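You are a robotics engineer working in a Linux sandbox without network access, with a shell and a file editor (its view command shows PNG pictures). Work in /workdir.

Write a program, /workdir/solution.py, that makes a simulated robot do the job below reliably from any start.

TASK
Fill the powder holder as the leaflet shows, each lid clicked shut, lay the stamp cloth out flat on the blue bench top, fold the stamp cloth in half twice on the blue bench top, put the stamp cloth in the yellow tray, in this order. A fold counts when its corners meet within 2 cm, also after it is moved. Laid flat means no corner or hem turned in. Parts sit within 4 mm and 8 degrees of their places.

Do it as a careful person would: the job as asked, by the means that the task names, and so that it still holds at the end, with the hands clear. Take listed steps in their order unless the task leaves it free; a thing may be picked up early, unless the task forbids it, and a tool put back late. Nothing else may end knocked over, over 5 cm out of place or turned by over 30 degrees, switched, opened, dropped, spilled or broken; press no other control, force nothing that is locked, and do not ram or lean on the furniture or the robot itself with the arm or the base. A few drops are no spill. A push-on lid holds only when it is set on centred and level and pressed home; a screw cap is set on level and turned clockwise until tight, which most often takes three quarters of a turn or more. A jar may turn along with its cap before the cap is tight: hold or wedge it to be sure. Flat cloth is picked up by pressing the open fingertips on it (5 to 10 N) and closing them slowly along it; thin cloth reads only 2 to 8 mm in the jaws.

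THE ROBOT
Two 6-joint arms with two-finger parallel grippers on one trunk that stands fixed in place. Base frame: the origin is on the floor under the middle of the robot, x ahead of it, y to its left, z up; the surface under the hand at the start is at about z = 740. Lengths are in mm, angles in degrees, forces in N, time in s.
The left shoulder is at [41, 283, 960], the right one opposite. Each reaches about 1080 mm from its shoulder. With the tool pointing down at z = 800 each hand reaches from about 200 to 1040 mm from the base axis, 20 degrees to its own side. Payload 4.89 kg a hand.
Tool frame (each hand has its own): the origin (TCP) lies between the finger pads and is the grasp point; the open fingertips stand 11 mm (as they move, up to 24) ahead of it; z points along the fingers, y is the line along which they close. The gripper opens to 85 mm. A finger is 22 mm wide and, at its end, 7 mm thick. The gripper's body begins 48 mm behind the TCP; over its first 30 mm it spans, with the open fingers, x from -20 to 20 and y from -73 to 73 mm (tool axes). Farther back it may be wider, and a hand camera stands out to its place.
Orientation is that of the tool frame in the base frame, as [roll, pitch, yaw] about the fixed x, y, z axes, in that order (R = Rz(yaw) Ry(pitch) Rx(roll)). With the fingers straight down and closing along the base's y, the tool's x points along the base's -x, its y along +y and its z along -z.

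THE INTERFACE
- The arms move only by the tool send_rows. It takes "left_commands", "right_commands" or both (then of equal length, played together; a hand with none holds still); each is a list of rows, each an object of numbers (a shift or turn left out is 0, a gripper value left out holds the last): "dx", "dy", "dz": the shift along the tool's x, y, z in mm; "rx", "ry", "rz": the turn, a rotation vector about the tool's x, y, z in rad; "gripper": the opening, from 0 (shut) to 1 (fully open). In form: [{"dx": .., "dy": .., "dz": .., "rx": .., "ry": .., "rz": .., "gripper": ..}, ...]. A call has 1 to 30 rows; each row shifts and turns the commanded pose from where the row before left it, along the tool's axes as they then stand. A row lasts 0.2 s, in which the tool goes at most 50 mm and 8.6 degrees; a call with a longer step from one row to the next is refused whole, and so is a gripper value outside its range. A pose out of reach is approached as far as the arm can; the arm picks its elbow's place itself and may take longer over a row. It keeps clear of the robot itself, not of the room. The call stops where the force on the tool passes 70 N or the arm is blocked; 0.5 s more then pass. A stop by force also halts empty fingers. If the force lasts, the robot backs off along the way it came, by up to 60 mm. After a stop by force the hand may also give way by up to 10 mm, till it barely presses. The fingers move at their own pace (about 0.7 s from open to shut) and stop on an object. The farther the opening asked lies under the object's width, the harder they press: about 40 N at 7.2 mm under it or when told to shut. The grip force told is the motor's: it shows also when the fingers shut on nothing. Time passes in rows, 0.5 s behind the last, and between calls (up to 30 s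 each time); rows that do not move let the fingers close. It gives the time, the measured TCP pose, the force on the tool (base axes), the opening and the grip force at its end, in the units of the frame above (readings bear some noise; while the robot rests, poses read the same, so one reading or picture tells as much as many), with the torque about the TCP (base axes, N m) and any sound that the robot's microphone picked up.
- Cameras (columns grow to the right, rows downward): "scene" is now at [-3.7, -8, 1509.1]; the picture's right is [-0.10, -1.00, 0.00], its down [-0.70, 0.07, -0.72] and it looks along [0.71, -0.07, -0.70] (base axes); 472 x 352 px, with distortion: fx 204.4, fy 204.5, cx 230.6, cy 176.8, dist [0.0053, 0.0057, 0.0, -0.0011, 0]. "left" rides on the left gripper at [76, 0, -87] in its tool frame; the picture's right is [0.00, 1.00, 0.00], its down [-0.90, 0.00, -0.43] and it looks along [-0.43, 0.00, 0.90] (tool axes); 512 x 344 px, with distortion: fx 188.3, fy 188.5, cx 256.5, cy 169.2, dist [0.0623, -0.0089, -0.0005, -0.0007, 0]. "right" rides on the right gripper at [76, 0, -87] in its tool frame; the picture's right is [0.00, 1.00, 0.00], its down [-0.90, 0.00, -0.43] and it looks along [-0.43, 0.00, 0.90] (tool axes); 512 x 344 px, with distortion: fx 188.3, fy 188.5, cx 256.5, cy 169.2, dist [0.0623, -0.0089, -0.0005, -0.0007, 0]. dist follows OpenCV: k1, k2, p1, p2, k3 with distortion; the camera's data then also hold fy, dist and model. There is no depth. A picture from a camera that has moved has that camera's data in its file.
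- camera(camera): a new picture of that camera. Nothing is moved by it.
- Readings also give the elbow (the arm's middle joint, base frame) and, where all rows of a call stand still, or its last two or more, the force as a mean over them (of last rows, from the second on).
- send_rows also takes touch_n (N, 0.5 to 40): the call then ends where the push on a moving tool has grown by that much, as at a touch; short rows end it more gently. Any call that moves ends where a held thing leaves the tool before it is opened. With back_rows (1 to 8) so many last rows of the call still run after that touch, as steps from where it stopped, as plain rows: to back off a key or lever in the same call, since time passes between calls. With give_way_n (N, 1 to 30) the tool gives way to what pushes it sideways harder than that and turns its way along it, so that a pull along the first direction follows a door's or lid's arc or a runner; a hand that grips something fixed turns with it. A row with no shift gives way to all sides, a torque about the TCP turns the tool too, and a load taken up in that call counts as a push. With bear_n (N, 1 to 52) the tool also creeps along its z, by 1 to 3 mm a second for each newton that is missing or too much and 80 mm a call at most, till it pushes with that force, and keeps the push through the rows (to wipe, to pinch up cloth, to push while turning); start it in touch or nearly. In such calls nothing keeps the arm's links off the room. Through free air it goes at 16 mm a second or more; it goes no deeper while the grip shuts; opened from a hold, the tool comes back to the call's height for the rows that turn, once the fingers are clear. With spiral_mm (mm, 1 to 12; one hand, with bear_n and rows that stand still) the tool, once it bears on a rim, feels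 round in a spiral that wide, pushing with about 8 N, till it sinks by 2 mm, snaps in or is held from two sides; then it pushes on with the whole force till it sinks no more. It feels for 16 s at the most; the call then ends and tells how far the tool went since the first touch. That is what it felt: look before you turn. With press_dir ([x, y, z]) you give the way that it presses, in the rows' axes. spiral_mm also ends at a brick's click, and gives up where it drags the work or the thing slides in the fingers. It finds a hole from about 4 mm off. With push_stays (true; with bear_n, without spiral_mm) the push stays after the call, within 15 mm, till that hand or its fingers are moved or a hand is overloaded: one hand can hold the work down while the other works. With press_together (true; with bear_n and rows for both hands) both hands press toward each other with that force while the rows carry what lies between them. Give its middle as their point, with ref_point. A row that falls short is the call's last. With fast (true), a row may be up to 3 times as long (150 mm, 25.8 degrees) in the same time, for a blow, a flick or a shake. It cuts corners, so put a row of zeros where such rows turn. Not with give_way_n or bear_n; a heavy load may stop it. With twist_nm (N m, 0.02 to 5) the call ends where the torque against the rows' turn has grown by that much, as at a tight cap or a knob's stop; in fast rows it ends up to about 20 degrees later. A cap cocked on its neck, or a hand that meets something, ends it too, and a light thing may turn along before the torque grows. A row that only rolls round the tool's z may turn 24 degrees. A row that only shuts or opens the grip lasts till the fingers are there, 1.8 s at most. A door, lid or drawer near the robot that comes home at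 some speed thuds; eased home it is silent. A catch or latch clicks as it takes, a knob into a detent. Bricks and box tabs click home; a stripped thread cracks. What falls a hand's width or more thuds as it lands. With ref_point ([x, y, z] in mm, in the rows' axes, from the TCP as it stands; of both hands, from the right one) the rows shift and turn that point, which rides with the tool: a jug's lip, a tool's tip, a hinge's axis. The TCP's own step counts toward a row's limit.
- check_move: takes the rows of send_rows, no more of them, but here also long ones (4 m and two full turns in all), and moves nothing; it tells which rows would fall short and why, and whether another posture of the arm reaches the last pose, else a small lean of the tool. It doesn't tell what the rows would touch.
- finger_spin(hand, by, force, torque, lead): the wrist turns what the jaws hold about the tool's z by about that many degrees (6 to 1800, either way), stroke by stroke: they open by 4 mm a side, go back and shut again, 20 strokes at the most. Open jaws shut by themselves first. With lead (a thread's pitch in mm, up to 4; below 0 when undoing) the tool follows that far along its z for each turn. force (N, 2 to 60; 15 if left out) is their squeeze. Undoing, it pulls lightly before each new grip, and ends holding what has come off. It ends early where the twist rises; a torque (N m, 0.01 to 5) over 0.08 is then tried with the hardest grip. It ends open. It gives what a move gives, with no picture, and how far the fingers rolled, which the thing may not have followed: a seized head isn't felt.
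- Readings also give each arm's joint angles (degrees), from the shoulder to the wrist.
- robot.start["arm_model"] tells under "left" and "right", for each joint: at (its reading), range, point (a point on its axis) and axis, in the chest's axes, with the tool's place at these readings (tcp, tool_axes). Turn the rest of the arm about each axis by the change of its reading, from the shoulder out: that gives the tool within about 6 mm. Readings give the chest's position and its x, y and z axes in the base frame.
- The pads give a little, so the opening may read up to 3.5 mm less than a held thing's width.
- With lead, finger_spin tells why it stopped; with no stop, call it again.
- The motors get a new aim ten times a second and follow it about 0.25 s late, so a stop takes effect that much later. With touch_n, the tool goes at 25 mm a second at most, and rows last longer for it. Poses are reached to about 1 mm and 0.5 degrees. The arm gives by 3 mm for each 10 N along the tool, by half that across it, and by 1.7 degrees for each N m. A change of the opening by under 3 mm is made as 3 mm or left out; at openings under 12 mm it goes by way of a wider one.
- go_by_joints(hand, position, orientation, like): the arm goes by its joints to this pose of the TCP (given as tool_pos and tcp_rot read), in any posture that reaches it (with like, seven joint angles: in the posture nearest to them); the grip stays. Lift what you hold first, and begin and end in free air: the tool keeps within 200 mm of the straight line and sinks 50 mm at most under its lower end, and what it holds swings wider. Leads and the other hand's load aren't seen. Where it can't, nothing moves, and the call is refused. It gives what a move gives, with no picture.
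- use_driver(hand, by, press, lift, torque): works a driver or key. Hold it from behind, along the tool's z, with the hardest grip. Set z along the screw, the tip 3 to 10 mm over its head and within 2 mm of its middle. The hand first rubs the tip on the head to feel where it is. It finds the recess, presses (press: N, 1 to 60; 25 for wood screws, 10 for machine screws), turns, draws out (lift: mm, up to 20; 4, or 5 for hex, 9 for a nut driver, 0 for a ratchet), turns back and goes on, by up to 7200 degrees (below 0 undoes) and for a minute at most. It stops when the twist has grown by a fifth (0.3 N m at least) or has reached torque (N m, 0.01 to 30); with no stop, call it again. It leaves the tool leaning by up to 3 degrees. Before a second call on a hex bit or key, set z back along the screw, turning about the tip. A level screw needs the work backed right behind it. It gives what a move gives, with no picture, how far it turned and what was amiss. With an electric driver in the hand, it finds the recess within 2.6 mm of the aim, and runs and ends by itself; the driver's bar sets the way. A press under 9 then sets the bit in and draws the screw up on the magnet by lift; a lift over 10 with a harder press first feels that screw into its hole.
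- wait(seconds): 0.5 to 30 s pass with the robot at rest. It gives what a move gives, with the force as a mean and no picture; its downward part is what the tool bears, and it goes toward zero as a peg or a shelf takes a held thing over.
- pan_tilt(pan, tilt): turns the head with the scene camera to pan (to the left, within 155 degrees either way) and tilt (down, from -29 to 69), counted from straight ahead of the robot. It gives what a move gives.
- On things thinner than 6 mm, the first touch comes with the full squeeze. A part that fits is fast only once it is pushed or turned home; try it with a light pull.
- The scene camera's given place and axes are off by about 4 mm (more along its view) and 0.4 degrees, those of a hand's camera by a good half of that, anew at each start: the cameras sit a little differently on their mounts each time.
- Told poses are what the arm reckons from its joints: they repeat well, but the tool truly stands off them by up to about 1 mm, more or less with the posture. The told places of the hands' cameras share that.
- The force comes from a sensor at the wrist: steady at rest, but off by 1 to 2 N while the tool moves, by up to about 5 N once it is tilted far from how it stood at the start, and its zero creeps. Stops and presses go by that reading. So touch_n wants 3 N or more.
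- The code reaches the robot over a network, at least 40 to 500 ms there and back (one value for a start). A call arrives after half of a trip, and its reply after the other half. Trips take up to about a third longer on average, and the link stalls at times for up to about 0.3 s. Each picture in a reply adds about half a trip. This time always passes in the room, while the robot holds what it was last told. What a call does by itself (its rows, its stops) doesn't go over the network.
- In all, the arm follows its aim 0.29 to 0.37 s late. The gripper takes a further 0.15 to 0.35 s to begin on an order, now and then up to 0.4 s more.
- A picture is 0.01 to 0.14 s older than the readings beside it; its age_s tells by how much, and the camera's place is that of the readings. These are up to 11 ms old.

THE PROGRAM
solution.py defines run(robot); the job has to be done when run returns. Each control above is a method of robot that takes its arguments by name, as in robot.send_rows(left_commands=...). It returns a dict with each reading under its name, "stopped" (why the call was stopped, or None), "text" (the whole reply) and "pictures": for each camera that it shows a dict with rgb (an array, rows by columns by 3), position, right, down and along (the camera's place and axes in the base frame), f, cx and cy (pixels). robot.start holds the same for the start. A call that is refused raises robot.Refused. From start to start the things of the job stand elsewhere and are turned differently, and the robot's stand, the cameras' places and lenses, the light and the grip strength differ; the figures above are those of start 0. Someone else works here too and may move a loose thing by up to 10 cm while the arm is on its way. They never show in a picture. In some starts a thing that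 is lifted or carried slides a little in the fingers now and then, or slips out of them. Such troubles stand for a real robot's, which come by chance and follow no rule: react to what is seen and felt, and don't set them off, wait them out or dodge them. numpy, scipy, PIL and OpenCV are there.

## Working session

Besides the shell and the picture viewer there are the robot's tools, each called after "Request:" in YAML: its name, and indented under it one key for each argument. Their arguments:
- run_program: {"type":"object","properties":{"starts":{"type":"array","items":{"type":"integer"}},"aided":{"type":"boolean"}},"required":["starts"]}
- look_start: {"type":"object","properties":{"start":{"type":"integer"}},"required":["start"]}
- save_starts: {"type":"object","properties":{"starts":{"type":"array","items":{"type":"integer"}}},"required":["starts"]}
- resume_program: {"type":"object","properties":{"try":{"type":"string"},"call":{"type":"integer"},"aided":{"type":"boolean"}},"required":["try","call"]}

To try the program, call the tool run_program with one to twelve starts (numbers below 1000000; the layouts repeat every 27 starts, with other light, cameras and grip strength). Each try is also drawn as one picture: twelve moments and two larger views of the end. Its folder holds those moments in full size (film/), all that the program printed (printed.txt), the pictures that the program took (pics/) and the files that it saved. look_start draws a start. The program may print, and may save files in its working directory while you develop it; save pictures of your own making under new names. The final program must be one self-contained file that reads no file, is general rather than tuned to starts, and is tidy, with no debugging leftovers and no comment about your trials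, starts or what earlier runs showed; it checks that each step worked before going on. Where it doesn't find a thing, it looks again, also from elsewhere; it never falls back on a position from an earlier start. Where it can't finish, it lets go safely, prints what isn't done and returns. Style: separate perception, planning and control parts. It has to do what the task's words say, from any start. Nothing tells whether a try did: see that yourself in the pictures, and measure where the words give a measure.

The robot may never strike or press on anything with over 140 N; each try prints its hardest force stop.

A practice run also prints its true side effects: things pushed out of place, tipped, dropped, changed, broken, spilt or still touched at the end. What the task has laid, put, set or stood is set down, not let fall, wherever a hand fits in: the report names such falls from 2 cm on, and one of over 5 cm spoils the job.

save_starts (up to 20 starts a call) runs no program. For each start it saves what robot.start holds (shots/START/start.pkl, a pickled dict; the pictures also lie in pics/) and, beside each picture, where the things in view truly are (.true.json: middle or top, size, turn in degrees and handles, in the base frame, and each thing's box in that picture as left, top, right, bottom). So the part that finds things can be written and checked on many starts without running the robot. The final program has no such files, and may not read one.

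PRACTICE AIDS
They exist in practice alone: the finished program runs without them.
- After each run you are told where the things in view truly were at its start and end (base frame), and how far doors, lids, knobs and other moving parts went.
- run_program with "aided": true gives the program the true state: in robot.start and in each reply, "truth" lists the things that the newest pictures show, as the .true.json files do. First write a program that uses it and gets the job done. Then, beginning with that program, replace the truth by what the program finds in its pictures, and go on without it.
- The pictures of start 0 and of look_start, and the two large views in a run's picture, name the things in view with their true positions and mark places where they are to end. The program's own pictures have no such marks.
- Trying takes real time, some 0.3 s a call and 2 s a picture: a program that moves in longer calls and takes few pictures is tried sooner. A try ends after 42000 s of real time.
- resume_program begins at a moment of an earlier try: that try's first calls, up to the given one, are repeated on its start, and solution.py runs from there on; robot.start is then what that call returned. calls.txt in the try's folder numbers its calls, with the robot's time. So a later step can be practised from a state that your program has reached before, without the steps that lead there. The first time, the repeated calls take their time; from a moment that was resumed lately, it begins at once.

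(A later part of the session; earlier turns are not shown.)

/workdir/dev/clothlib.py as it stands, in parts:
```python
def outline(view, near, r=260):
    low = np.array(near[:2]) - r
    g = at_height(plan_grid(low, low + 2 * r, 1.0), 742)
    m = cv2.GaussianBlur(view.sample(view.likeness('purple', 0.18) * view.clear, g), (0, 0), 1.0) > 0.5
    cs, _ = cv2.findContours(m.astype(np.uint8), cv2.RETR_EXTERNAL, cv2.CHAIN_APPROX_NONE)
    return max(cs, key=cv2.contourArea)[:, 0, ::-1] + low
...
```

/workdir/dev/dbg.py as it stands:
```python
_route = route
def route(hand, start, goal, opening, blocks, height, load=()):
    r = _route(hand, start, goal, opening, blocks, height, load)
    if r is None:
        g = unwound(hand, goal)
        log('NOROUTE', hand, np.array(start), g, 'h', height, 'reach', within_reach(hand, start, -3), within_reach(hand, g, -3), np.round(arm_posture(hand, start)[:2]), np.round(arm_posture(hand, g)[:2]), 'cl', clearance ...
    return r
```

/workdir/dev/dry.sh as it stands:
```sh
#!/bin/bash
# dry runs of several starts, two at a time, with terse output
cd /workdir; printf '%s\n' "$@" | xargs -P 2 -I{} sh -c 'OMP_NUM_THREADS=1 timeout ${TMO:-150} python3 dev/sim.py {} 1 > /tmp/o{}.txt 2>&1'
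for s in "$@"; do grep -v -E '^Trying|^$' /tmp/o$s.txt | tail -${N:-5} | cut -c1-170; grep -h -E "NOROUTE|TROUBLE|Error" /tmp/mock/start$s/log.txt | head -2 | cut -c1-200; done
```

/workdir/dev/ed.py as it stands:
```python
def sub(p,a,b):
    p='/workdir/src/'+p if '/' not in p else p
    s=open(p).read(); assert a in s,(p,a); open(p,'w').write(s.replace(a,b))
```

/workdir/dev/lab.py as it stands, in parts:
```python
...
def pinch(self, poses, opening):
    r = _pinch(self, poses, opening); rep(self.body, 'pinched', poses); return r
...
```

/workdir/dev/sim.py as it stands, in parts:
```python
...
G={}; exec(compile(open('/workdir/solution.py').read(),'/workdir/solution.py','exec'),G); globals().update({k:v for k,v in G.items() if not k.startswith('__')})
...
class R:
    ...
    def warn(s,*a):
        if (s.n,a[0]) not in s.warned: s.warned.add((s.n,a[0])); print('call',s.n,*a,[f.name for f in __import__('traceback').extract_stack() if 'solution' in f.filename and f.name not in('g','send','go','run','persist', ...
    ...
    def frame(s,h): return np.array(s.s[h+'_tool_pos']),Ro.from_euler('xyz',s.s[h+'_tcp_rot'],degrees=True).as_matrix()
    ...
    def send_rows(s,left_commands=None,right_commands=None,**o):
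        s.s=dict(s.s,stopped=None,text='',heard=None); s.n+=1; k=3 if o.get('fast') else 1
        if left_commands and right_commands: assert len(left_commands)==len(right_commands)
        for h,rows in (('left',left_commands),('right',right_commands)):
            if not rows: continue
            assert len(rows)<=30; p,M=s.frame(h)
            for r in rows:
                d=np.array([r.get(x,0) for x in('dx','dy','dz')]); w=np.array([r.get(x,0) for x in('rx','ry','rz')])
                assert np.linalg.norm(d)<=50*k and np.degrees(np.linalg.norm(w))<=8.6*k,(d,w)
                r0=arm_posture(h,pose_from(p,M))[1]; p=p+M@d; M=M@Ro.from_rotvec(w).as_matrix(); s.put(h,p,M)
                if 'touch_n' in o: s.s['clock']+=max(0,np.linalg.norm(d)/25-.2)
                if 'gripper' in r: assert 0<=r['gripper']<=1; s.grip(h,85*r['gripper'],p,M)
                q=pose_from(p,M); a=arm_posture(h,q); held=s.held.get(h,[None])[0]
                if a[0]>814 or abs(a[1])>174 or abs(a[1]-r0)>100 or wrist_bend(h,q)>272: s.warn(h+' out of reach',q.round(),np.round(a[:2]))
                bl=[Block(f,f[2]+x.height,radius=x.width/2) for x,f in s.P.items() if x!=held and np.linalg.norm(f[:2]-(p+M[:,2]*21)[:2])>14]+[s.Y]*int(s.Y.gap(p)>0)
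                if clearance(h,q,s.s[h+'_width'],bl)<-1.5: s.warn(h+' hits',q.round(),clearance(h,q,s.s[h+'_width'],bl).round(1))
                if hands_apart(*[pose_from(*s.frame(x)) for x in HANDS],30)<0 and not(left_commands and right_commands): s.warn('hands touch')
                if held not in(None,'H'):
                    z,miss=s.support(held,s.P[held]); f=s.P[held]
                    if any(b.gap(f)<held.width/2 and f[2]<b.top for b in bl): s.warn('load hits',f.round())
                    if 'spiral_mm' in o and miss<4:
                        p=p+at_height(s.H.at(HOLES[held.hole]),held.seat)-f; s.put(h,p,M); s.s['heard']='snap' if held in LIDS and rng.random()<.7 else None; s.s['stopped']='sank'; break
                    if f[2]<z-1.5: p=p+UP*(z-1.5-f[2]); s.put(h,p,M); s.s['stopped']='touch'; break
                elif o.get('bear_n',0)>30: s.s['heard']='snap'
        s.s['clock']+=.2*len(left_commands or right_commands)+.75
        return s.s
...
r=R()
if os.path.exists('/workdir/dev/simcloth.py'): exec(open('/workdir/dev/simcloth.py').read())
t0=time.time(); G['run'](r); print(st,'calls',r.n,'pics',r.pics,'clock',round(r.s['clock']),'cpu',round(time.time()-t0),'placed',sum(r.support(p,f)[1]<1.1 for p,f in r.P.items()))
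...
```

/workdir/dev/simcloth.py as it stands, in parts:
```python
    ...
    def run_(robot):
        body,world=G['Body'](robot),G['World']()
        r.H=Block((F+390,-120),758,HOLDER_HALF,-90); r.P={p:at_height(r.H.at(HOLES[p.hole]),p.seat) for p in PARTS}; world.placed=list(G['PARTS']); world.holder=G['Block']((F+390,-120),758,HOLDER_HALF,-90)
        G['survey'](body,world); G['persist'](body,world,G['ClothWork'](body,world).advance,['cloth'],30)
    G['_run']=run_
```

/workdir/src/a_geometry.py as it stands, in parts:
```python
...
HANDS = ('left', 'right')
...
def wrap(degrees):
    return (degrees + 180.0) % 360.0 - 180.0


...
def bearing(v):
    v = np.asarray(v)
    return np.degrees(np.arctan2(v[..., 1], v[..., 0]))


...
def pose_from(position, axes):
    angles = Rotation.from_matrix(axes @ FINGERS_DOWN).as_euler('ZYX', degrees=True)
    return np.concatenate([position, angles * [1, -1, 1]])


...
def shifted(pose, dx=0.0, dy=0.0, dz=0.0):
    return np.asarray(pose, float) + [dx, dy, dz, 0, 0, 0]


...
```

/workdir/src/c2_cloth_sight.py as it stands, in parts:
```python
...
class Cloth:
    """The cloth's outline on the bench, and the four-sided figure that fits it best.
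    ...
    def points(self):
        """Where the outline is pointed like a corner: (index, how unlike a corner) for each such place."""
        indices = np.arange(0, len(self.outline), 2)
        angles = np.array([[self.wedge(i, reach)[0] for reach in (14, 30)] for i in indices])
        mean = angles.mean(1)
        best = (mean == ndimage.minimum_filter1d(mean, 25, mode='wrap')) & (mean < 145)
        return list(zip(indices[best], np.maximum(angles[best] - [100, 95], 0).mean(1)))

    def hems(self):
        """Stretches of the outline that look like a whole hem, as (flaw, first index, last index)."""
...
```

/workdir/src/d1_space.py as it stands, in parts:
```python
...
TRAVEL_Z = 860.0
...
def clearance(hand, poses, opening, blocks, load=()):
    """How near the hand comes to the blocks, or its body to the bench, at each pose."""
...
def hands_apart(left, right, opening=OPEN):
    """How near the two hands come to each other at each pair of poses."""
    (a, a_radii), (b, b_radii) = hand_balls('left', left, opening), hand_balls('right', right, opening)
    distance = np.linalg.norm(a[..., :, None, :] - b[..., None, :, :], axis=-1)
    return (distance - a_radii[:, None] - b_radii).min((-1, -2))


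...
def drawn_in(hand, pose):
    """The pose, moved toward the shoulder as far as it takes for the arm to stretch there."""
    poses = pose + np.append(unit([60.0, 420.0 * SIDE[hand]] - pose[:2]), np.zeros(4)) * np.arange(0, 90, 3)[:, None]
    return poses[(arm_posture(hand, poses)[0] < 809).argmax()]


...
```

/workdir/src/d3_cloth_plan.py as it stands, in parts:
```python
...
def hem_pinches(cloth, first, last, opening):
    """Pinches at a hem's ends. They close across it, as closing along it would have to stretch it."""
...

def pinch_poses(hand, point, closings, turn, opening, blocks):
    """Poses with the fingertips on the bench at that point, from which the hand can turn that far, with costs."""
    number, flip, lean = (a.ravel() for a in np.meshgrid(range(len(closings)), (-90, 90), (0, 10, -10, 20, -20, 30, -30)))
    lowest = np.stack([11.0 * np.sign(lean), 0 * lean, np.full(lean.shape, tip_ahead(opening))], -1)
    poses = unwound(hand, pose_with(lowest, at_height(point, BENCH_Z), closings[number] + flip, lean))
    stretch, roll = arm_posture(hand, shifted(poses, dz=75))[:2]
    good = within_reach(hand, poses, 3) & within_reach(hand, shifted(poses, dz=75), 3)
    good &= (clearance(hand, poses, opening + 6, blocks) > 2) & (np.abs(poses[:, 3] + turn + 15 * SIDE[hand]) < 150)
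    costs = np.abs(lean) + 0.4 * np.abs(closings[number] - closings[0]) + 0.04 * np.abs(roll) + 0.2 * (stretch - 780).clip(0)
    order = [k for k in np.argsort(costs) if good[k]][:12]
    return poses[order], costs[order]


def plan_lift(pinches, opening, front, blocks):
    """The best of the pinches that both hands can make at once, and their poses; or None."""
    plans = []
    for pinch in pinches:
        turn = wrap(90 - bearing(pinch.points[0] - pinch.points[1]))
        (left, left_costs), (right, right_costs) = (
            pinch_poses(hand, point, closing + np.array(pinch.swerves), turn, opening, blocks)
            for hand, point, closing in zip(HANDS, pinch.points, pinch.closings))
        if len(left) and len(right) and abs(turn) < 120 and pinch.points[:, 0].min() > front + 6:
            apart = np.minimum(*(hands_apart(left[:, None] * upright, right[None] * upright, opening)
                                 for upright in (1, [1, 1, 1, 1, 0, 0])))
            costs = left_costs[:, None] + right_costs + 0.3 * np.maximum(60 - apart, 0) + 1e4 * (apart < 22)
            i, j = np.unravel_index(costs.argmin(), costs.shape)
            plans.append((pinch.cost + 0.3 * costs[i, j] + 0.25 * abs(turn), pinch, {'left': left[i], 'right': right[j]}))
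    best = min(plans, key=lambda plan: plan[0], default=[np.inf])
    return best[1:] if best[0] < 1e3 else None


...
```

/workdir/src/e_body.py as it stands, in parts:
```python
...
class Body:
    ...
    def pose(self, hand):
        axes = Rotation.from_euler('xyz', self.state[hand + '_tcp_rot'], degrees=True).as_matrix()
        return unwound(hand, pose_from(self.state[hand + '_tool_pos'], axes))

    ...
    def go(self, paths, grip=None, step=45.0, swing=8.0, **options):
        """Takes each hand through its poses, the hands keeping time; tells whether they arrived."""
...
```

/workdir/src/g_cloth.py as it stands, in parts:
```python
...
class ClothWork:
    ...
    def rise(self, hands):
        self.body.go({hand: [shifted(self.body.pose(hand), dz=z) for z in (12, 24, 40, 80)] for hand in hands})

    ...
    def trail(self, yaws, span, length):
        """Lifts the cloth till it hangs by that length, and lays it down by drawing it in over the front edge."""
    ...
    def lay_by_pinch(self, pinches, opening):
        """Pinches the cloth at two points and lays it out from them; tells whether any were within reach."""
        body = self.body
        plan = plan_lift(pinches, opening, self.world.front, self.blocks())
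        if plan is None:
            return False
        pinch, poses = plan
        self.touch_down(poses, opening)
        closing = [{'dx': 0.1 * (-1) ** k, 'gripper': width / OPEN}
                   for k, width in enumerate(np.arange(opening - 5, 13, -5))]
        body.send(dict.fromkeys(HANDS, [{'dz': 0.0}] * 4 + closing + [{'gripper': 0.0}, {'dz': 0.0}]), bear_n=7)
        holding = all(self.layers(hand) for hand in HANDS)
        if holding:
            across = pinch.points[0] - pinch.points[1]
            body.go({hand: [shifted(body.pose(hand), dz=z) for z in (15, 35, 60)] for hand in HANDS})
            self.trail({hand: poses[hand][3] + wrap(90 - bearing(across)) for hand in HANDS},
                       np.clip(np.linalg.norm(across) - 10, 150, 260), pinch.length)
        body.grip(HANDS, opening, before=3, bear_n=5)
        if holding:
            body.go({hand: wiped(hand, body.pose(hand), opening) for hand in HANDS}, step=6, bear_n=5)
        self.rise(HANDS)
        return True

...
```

```bash
cd /workdir; grep -n "CLOTH line" /tmp/mock/start0/log.txt /tmp/mock/start6/log.txt; head -12 /tmp/mock/start0/log.txt | cut -c1-200; cut -c1-160 /tmp/mock/start6/log.txt | head -60; grep -n "CLOTH_" src/d2_parts_plan.py
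```

```text
/tmp/mock/start0/log.txt:2:CLOTH line 10.0 mounts []
/tmp/mock/start6/log.txt:2:CLOTH line 10.0 mounts []
survey [] pic 6 front 600.5 worst 0
CLOTH line 10.0 mounts []
L00 p7 t12 0.418 [134,161,250,189] g16 | 
  pinch None
BRING_NEAR
  shove [29.0, 170.0] 0
L01 p8 t27 0.427 [134,164,254,191] g17 | 
  pinch None
BRING_NEAR
  shove [-1.0, 17.0] 50
L02 p9 t38 0.428 [256,192,134,166] g18 | 
  pinch ('hem', [[864.0, 89.0], [698.0, -17.0]], [[42.0, 0.0], [20.0, 0.0]])
survey [] pic 6 front 650.5 worst 0
CLOTH line 10.0 mounts []
L00 p7 t12 0.378 [165,141,195,171] g22 | 
  pinch ('heap', [[764.0, -220.0], [700.0, -343.0]], [[-34.0, 20.0], [32.0, 0.0]])
  trail 150 -> 244 220 [1.2, 1.2] [1.2, 1.2]
L01 p8 t46 0.769 [217,229,273,232] g22 | 
  pinch None
BRING_NEAR
  shove [13.0, 130.0] 0
L02 p9 t58 0.770 [217,228,273,233] g22 | 
  pinch None
BRING_NEAR
  shove [-0.0, -0.0] 50
L03 p10 t70 0.770 [216,229,273,233] g21 | 
  shove [35.0, 0.0] 0
L04 p11 t81 0.770 [215,229,274,233] g20 | 
  pinch None
BRING_NEAR
  shove [30.0, -43.0] 0
L05 p12 t92 0.770 [216,229,273,233] g21 | 
  pinch None
BRING_NEAR
  shove [0.0, -0.0] 50
L06 p13 t103 0.769 [272,233,218,228] g22 | 
  pinch None
BRING_NEAR
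  shove [-45.0, -98.0] 0
L07 p14 t116 0.769 [272,233,217,228] g22 | 
  pinch ('hem', [[886.0, 108.0], [913.0, -96.0]], [[-83.0, 0.0], [97.0, 10.0]])
  trail 196 -> 290 246 [1.2, 1.2] [1.2, 1.2]
L08 p15 t147 0.899 [275,234,275,234] g2 | 
LAY_BY_HEM
  tow [-29.0, 0.0] 0
L09 p16 t160 0.896 [274,234,274,234] g2 | 
  take 65 [1.2, 1.2] [0, 0]
  trail 197 -> 291 277 [1.2, 1.2] [1.2, 1.2]
L10 p17 t189 0.947 [290,234,289,234] g2 | 
LAY_BY_HEM
  tow [-29.0, 0.0] 0
L11 p18 t202 0.947 [290,234,288,234] g2 | 
  take 65 [1.2, 1.2] [0, 0]
  trail 197 -> 291 277 [1.2, 1.2] [1.2, 1.2]
L12 p19 t231 0.946 [289,234,290,234] g2 | 
LAY_BY_HEM
  tow [-29.0, 0.0] 0
L13 p20 t244 0.947 [289,234,290,234] g2 | 
  take 65 [1.2, 1.2] [0, 0]
  trail 197 -> 291 277 [1.2, 1.2] [1.2, 1.2]
L14 p21 t273 0.947 [289,234,290,234] g2 | 
LAY_BY_HEM
  tow [-29.0, 0.0] 0
L15 p22 t285 0.947 [289,234,290,234] g2 | 
  take 65 [1.2, 1.2] [0, 0]
  trail 197 -> 291 277 [1.2, 1.2] [1.2, 1.2]
L16 p23 t315 0.947 [289,234,290,234] g2 | 
LAY_BY_HEM
  tow [-29.0, 0.0] 0
L17 p24 t327 0.947 [289,234,290,234] g3 | 
  take 65 [1.2, 1.2] [0, 0]
  trail 197 -> 291 277 [1.2, 1.2] [1.2, 1.2]
14:CLOTH_LINE = 10.0  # the y at which the cloth is best worked
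15:CLOTH_ROOM = (350.0, 250.0)  # how far that work extends behind the front edge, and to either side
139:        inside = np.minimum(world.front + CLOTH_ROOM[0] - rim[..., 0], CLOTH_ROOM[1] - np.abs(rim[..., 1] - CLOTH_LINE))
```

```bash
cd /workdir; cat > tmp/h1.py <<'E'
import sys; sys.argv=['x']
exec(''.join(open('/workdir/src/'+f).read() for f in sorted(os.listdir('/workdir/src'))) if (os:=__import__('os')) else '')
for F in (600,650):
  for line in (-30,10,50):
    Q=np.float32([[F+30,line+150],[F+12,line-130],[F+252,line-140],[F+255,line+60],[F+200,line+100]])
    pts=np.vstack([np.linspace(a,b,int(np.linalg.norm(b-a)),endpoint=False) for a,b in zip(Q,np.roll(Q,-1,0))]).astype(np.float32)
    c=Cloth(pts,True)
    for flaw,a,b in sorted(c.hems())[:2]:
        print(F,line,round(flaw,1),c.outline[[a,b]].round().tolist())
        for p in hem_pinches(c,a,b,44):
            turn = wrap(90 - bearing(p.points[0] - p.points[1]))
            (l,lc),(r,rc)=(pinch_poses(h,pt,cl+np.array(p.swerves),turn,44,[]) for h,pt,cl in zip(HANDS,p.points,p.closings))
            s=''
            if len(l) and len(r):
                ap=hands_apart(l[:,None],r[None],44); ap2=hands_apart(l[:,None]*[1,1,1,1,0,0],r[None]*[1,1,1,1,0,0],44); s=(ap.max().round(),np.minimum(ap,ap2).max().round())
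            print('    ',p.cost,p.points.round().tolist(),'turn',round(turn),len(l),len(r),s, np.unique(l[:,3].round()),np.unique(r[:,3].round()))
E
python3 tmp/h1.py
```

```text
600 -30 0.0 [[612.0, -160.0], [852.0, -170.0]]
     0 [[839.0, -138.0], [627.0, -129.0]] turn 92 10 12 (np.float64(20.0), np.float64(11.0)) [-196. -181. -166.  -16.   -1.   14.] [-19.  -4.  11.]
     40 [[627.0, -129.0], [839.0, -138.0]] turn -88 12 12 (np.float64(116.0), np.float64(3.0)) [-19.  -4.  11.] [-16.  -1.  14. 164. 179.]
600 -30 13.4 [[630.0, 120.0], [612.0, -160.0]]
     0 [[645.0, -148.0], [657.0, 98.0]] turn -177 12 12 (np.float64(169.0), np.float64(22.0)) [ 73.  88. 103.] [59. 74. 89.]
     40 [[657.0, 98.0], [645.0, -148.0]] turn 3 12 12 (np.float64(188.0), np.float64(131.0)) [-121. -106.  -91.   59.   74.   89.] [-107.  -92.  -77.   73.   88.  103.]
600 10 0.0 [[612.0, -120.0], [852.0, -130.0]]
     0 [[839.0, -98.0], [627.0, -89.0]] turn 92 12 12 (np.float64(54.0), np.float64(13.0)) [-181. -166.  -16.   -1.   14.] [-19.  -4.  11.]
     40 [[627.0, -89.0], [839.0, -98.0]] turn -88 12 12 (np.float64(117.0), np.float64(5.0)) [-19.  -4.  11.] [-16.  -1.  14. 164. 179.]
600 10 13.4 [[630.0, 160.0], [612.0, -120.0]]
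     0 [[645.0, -108.0], [657.0, 138.0]] turn -177 12 12 (np.float64(169.0), np.float64(23.0)) [ 73.  88. 103.] [59. 74. 89.]
     40 [[657.0, 138.0], [645.0, -108.0]] turn 3 12 12 (np.float64(188.0), np.float64(131.0)) [-121. -106.  -91.   59.   74.   89.] [-107.  -92.  -77.   73.   88.  103.]
600 50 0.0 [[612.0, -80.0], [852.0, -90.0]]
     0 [[839.0, -58.0], [627.0, -49.0]] turn 92 12 12 (np.float64(51.0), np.float64(10.0)) [-181. -166.  -16.   -1.   14.] [-19.  -4.  11.]
     40 [[627.0, -49.0], [839.0, -58.0]] turn -88 12 12 (np.float64(119.0), np.float64(8.0)) [-19.  -4.  11.] [-16.  -1.  14. 164. 179.]
600 50 13.4 [[630.0, 200.0], [612.0, -80.0]]
     0 [[645.0, -68.0], [657.0, 178.0]] turn -177 12 12 (np.float64(126.0), np.float64(24.0)) [ 73.  88. 103.] [59. 74. 89.]
     40 [[657.0, 178.0], [645.0, -68.0]] turn 3 12 12 (np.float64(188.0), np.float64(131.0)) [-121. -106.  -91.   59.   74.   89.] [-107.  -92.  -77.   73.   88.  103.]
650 -30 0.0 [[662.0, -160.0], [902.0, -170.0]]
     0 [[889.0, -138.0], [677.0, -129.0]] turn 92 3 12 (np.float64(-10.0), np.float64(-10.0)) [-181.  -16.   -1.] [-19.  -4.  11.]
     40 [[677.0, -129.0], [889.0, -138.0]] turn -88 12 12 (np.float64(79.0), np.float64(3.0)) [-19.  -4.  11.] [-16.  -1.  14. 164. 179.]
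650 -30 13.4 [[680.0, 120.0], [662.0, -160.0]]
     0 [[695.0, -148.0], [707.0, 98.0]] turn -177 12 12 (np.float64(132.0), np.float64(28.0)) [ 73.  88. 103.] [59. 74. 89.]
     40 [[707.0, 98.0], [695.0, -148.0]] turn 3 12 12 (np.float64(188.0), np.float64(131.0)) [-121. -106.  -91.   59.   74.   89.] [-107.  -92.  -77.   73.   88.  103.]
650 10 0.0 [[662.0, -120.0], [902.0, -130.0]]
     0 [[889.0, -98.0], [677.0, -89.0]] turn 92 6 12 (np.float64(15.0), np.float64(7.0)) [-181. -166.  -16.   -1.   14.] [-19.  -4.  11.]
     40 [[677.0, -89.0], [889.0, -98.0]] turn -88 12 12 (np.float64(81.0), np.float64(5.0)) [-19.  -4.  11.] [-16.  -1.  14. 164. 179.]
650 10 13.4 [[680.0, 160.0], [662.0, -120.0]]
     0 [[695.0, -108.0], [707.0, 138.0]] turn -177 12 12 (np.float64(130.0), np.float64(28.0)) [ 73.  88. 103.] [59. 74. 89.]
     40 [[707.0, 138.0], [695.0, -108.0]] turn 3 12 12 (np.float64(188.0), np.float64(131.0)) [-121. -106.  -91.   59.   74.   89.] [-107.  -92.  -77.   73.   88.  103.]
650 50 0.0 [[662.0, -80.0], [902.0, -90.0]]
     0 [[889.0, -58.0], [677.0, -49.0]] turn 92 10 12 (np.float64(13.0), np.float64(5.0)) [-181. -166.  -16.   -1.   14.] [-19.  -4.  11.]
     40 [[677.0, -49.0], [889.0, -58.0]] turn -88 12 12 (np.float64(82.0), np.float64(7.0)) [-19.  -4.  11.] [-16.  -1.  14. 164. 179.]
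650 50 13.4 [[680.0, 200.0], [662.0, -80.0]]
     0 [[695.0, -68.0], [707.0, 178.0]] turn -177 12 12 (np.float64(98.0), np.float64(29.0)) [ 73.  88. 103.] [59. 74. 89.]
     40 [[707.0, 178.0], [695.0, -68.0]] turn 3 12 12 (np.float64(188.0), np.float64(131.0)) [-121. -106.  -91.   59.   74.   89.] [-107.  -92.  -77.   73.   88.  103.]
```

```bash
cd /workdir; python3 - <<'E'
exec(open('/workdir/dev/ed.py').read())
sub('d3_cloth_plan.py','''        turn = wrap(90 - bearing(pinch.points[0] - pinch.points[1]))
        (left, left_costs)''','''        turn, span = lift_of(pinch)
        (left, left_costs)''')
sub('d3_cloth_plan.py','''            apart = np.minimum(*(hands_apart(left[:, None] * upright, right[None] * upright, opening)
                                 for upright in (1, [1, 1, 1, 1, 0, 0])))
            costs = left_costs[:, None] + right_costs + 0.3 * np.maximum(60 - apart, 0) + 1e4 * (apart < 22)
''','''            lifted = (poses * np.eye(6)[3] + [front, side * span / 2, TRAVEL_Z, turn, 0, 0]
                      for poses, side in ((left[:, None], 1), (right[None], -1)))
            apart = np.minimum(hands_apart(left[:, None], right[None], opening), hands_apart(*lifted, 0))
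            costs = left_costs[:, None] + right_costs + 0.5 * np.maximum(50 - apart, 0) + 1e4 * (apart < 15)
''')
sub('d3_cloth_plan.py','''def pinch_poses(''','''def lift_of(pinch):
    """How far the hands turn when they lift the pinch, and how far apart they then are."""
    across = pinch.points[0] - pinch.points[1]
    return wrap(90 - bearing(across)), np.clip(np.linalg.norm(across) - 10, 150, 260)


def pinch_poses(''')
sub('g_cloth.py','''            across = pinch.points[0] - pinch.points[1]
            body.go(''','''            turn, span = lift_of(pinch)
            body.go(''')
sub('g_cloth.py','''            self.trail({hand: poses[hand][3] + wrap(90 - bearing(across)) for hand in HANDS},
                       np.clip(np.linalg.norm(across) - 10, 150, 260), pinch.length)
''','''            self.trail({hand: poses[hand][3] + turn for hand in HANDS}, span, pinch.length)
''')
s=open('/workdir/dev/simcloth.py').read()
s=s.replace("        G['survey'](body,world);","        body.mount=dict(r.mount); G['survey'](body,world);")
open('/workdir/dev/simcloth.py','w').write(s)
s=open('/workdir/dev/sim.py').read()
s=s.replace("if clearance(h,q,s.s[h+'_width'],bl)<-1.5:","if p[0]>F-15 and clearance(h,q,s.s[h+'_width'],bl)<-1.5:")
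s=s.replace("if hands_apart(*[pose_from(*s.frame(x)) for x in HANDS],30)<0 and not(left_commands and right_commands): s.warn('hands touch')","if hands_apart(*[pose_from(*s.frame(x)) for x in HANDS],30)<0 and not(left_commands and right_commands): s.warn('hands touch')\n                tr.setdefault(h,[]).append(q)")
s=s.replace("s.n+=1; k=3","s.n+=1; tr={}; k=3")
s=s.replace("        s.s['clock']+=.2*len(left_commands or right_commands)+.75","        if len(tr)==2 and len(tr['left'])==len(tr['right']) and hands_apart(np.array(tr['left']),np.array(tr['right']),min(s.s['left_width'],s.s['right_width'])).min()<3: s.warn('hands touch',hands_apart(np.array(tr['left']),np.array(tr['right']),30).min().round())\n        s.s['clock']+=.2*len(left_commands or right_commands)+.75")
open('/workdir/dev/sim.py','w').write(s)
E
bash dev/build.sh dev/trace.py dev/trace2.py dev/dbg.py; SKIP=1 N=8 timeout 500 dev/dry.sh 0 6 1 2 3 4 5 7 8 9 10 11; for s in 0 6 1 2 3 4 5 7 8 9 10 11; do echo $s $(grep -c BRING /tmp/mock/start$s/log.txt) $(grep -m2 pinch /tmp/mock/start$s/log.txt| cut -c1-100); done
```

```text
0 calls 93 pics 18 clock 225 cpu 17 placed 10
6 calls 93 pics 18 clock 226 cpu 18 placed 10
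1 calls 93 pics 18 clock 225 cpu 18 placed 10
2 calls 93 pics 18 clock 225 cpu 18 placed 10
3 calls 93 pics 18 clock 224 cpu 18 placed 10
4 calls 93 pics 18 clock 226 cpu 18 placed 10
5 calls 93 pics 18 clock 225 cpu 16 placed 10
7 calls 93 pics 18 clock 222 cpu 15 placed 10
Looking again, as the hands are in each other's way.
8 calls 97 pics 25 clock 236 cpu 22 placed 10
   TROUBLE ("the hands are in each other's way",)  pic 7
9 calls 93 pics 18 clock 225 cpu 15 placed 10
10 calls 93 pics 18 clock 225 cpu 14 placed 10
11 calls 93 pics 18 clock 225 cpu 13 placed 10
0 0 pinch ('hem', [[623.0, -119.0], [811.0, -178.0]], [[-30.0, 10.0], [-8.0, 0.0]]) pinch ('hem', [[839.0, -95.0], [627.0, -86.0]], [[-3.0, 10.0], [-1.0, 20.0]])
6 0 pinch ('heap', [[703.0, -341.0], [832.0, -356.0]], [[-34.0, 30.0], [124.0, 0.0]]) pinch ('hem', [[889.0, -95.0], [677.0, -86.0]], [[-18.0, 20.0], [-1.0, 20.0]])
1 0 pinch ('heap', [[820.0, -96.0], [793.0, -246.0]], [[14.0, 10.0], [117.0, 0.0]]) pinch ('hem', [[839.0, -95.0], [627.0, -87.0]], [[-3.0, 10.0], [-1.0, 20.0]])
2 0 pinch ('heap', [[804.0, -89.0], [791.0, -222.0]], [[-144.0, 0.0], [120.0, 0.0]]) pinch ('hem', [[839.0, -95.0], [627.0, -87.0]], [[-3.0, 10.0], [-1.0, 20.0]])
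3 0 pinch ('heap', [[799.0, -109.0], [776.0, -249.0]], [[-143.0, -10.0], [124.0, 10.0]]) pinch ('hem', [[839.0, -95.0], [627.0, -86.0]], [[-4.0, 10.0], [-1.0, 20.0]])
4 0 pinch ('heap', [[831.0, -135.0], [850.0, -273.0]], [[-86.0, 20.0], [129.0, 0.0]]) pinch ('hem', [[889.0, -95.0], [677.0, -86.0]], [[-18.0, 20.0], [-1.0, 20.0]])
5 0 pinch ('heap', [[821.0, -78.0], [791.0, -212.0]], [[-155.0, -10.0], [111.0, 10.0]]) pinch ('hem', [[839.0, -95.0], [627.0, -87.0]], [[-3.0, 10.0], [-1.0, 20.0]])
7 0 pinch ('heap', [[801.0, -39.0], [786.0, -179.0]], [[-134.0, 0.0], [117.0, 0.0]]) pinch ('hem', [[840.0, -95.0], [628.0, -87.0]], [[-4.0, 10.0], [-2.0, 20.0]])
8 0 pinch ('heap', [[805.0, -90.0], [780.0, -210.0]], [[24.0, 0.0], [118.0, 10.0]]) pinch ('heap', [[806.0, -91.0], [780.0, -210.0]], [[-138.0, 0.0], [118.0, 10.0]])
9 0 pinch ('heap', [[821.0, -78.0], [791.0, -212.0]], [[-154.0, -10.0], [112.0, 10.0]]) pinch ('hem', [[840.0, -96.0], [627.0, -86.0]], [[-4.0, 10.0], [-1.0, 20.0]])
10 0 pinch ('heap', [[680.0, -127.0], [811.0, -203.0]], [[8.0, 10.0], [110.0, 10.0]]) pinch ('hem', [[839.0, -96.0], [628.0, -87.0]], [[-4.0, 10.0], [-1.0, 20.0]])
11 0 pinch ('heap', [[689.0, -178.0], [835.0, -255.0]], [[19.0, 10.0], [-66.0, -10.0]]) pinch ('hem', [[890.0, -95.0], [677.0, -87.0]], [[-19.0, 20.0], [-1.0, 20.0]])
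```

```bash
cd /workdir; TMO=250 N=3 timeout 570 dev/dry.sh 0 6 1 2 3 4 5 7 8 9 10 11; for s in 0 6 1 2 3 4 5 7 8 9 10 11; do echo $s $(grep -B1 "CLOTH line" /tmp/mock/start$s/log.txt | cut -c1-100); done
```

```text
0 calls 265 pics 61 clock 549 cpu 47 placed 10
6 calls 274 pics 63 clock 567 cpu 52 placed 10
1 calls 255 pics 60 clock 525 cpu 52 placed 10
2 calls 255 pics 60 clock 540 cpu 51 placed 10
3 calls 256 pics 60 clock 530 cpu 53 placed 10
4 calls 265 pics 61 clock 567 cpu 47 placed 10
5 calls 255 pics 60 clock 546 cpu 51 placed 10
7 calls 255 pics 60 clock 546 cpu 52 placed 10
8 calls 255 pics 60 clock 541 cpu 42 placed 10
9 calls 255 pics 60 clock 556 cpu 48 placed 10
10 calls 255 pics 60 clock 547 cpu 45 placed 10
call 222 right out of reach [ 928. -131.  852.   92.   -0.    0.] [816.  82.] ['spread_out', 'lay_by_pinch', 'rise']
11 calls 284 pics 64 clock 589 cpu 56 placed 10
0 holder [993.0, -129.0] -95 ? cost 0.0 t 332 CLOTH line 10.0 mounts ['right', 'left']
6 holder [1043.0, -193.0] -105 ? cost 0.0 t 350 CLOTH line 10.0 mounts ['right', 'left']
1 holder [993.0, -129.0] -95 ? cost 0.0 t 309 CLOTH line 10.0 mounts ['right', 'left']
2 holder [981.0, -268.0] 83 ? cost 0.0 t 322 CLOTH line 10.0 mounts ['right', 'left']
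3 holder [993.0, -191.0] -109 ? cost 0.0 t 314 CLOTH line 10.0 mounts ['right', 'left']
4 holder [1031.0, -387.0] -50 ? cost 0.0 t 349 CLOTH line 10.0 mounts ['right', 'left']
5 holder [1017.0, -105.0] 77 ? cost 0.0 t 328 CLOTH line 10.0 mounts ['right', 'left']
7 holder [1017.0, -100.0] 76 ? cost 0.0 t 331 CLOTH line 10.0 mounts ['right', 'left']
8 holder [1005.0, -148.0] -116 ? cost 0.2 t 324 CLOTH line 10.0 mounts ['right', 'left']
9 holder [1022.0, -129.0] -67 ? cost 0.6 t 338 CLOTH line 10.0 mounts ['right', 'left']
10 holder [1005.0, -86.0] -97 ? cost 0.0 t 331 CLOTH line 10.0 mounts ['right', 'left']
11 holder [1043.0, -167.0] 116 ? cost 1.2 t 371 CLOTH line 20.0 mounts ['right', 'left']
```

```bash
cd /workdir; python3 - <<'E'
exec(open('/workdir/dev/ed.py').read())
sub('g_cloth.py','''        self.body.go({hand: [shifted(self.body.pose(hand), dz=z) for z in (12, 24, 40, 80)] for hand in hands})''','''        self.body.go({hand: [drawn_in(hand, shifted(self.body.pose(hand), dz=z)) for z in (12, 24, 40, 80)] for hand in hands})''')
E
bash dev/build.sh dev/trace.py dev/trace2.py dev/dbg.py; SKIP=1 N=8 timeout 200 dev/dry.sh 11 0
```

```text
11 calls 93 pics 18 clock 225 cpu 14 placed 10
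0 calls 93 pics 18 clock 225 cpu 17 placed 10
```

```bash
cd /workdir; ls runs | tail -3; python3 -c "import ast;ast.parse(open('solution.py').read());print('ok')"
```

```text
016_start556
016_start561
016_start565
ok
```

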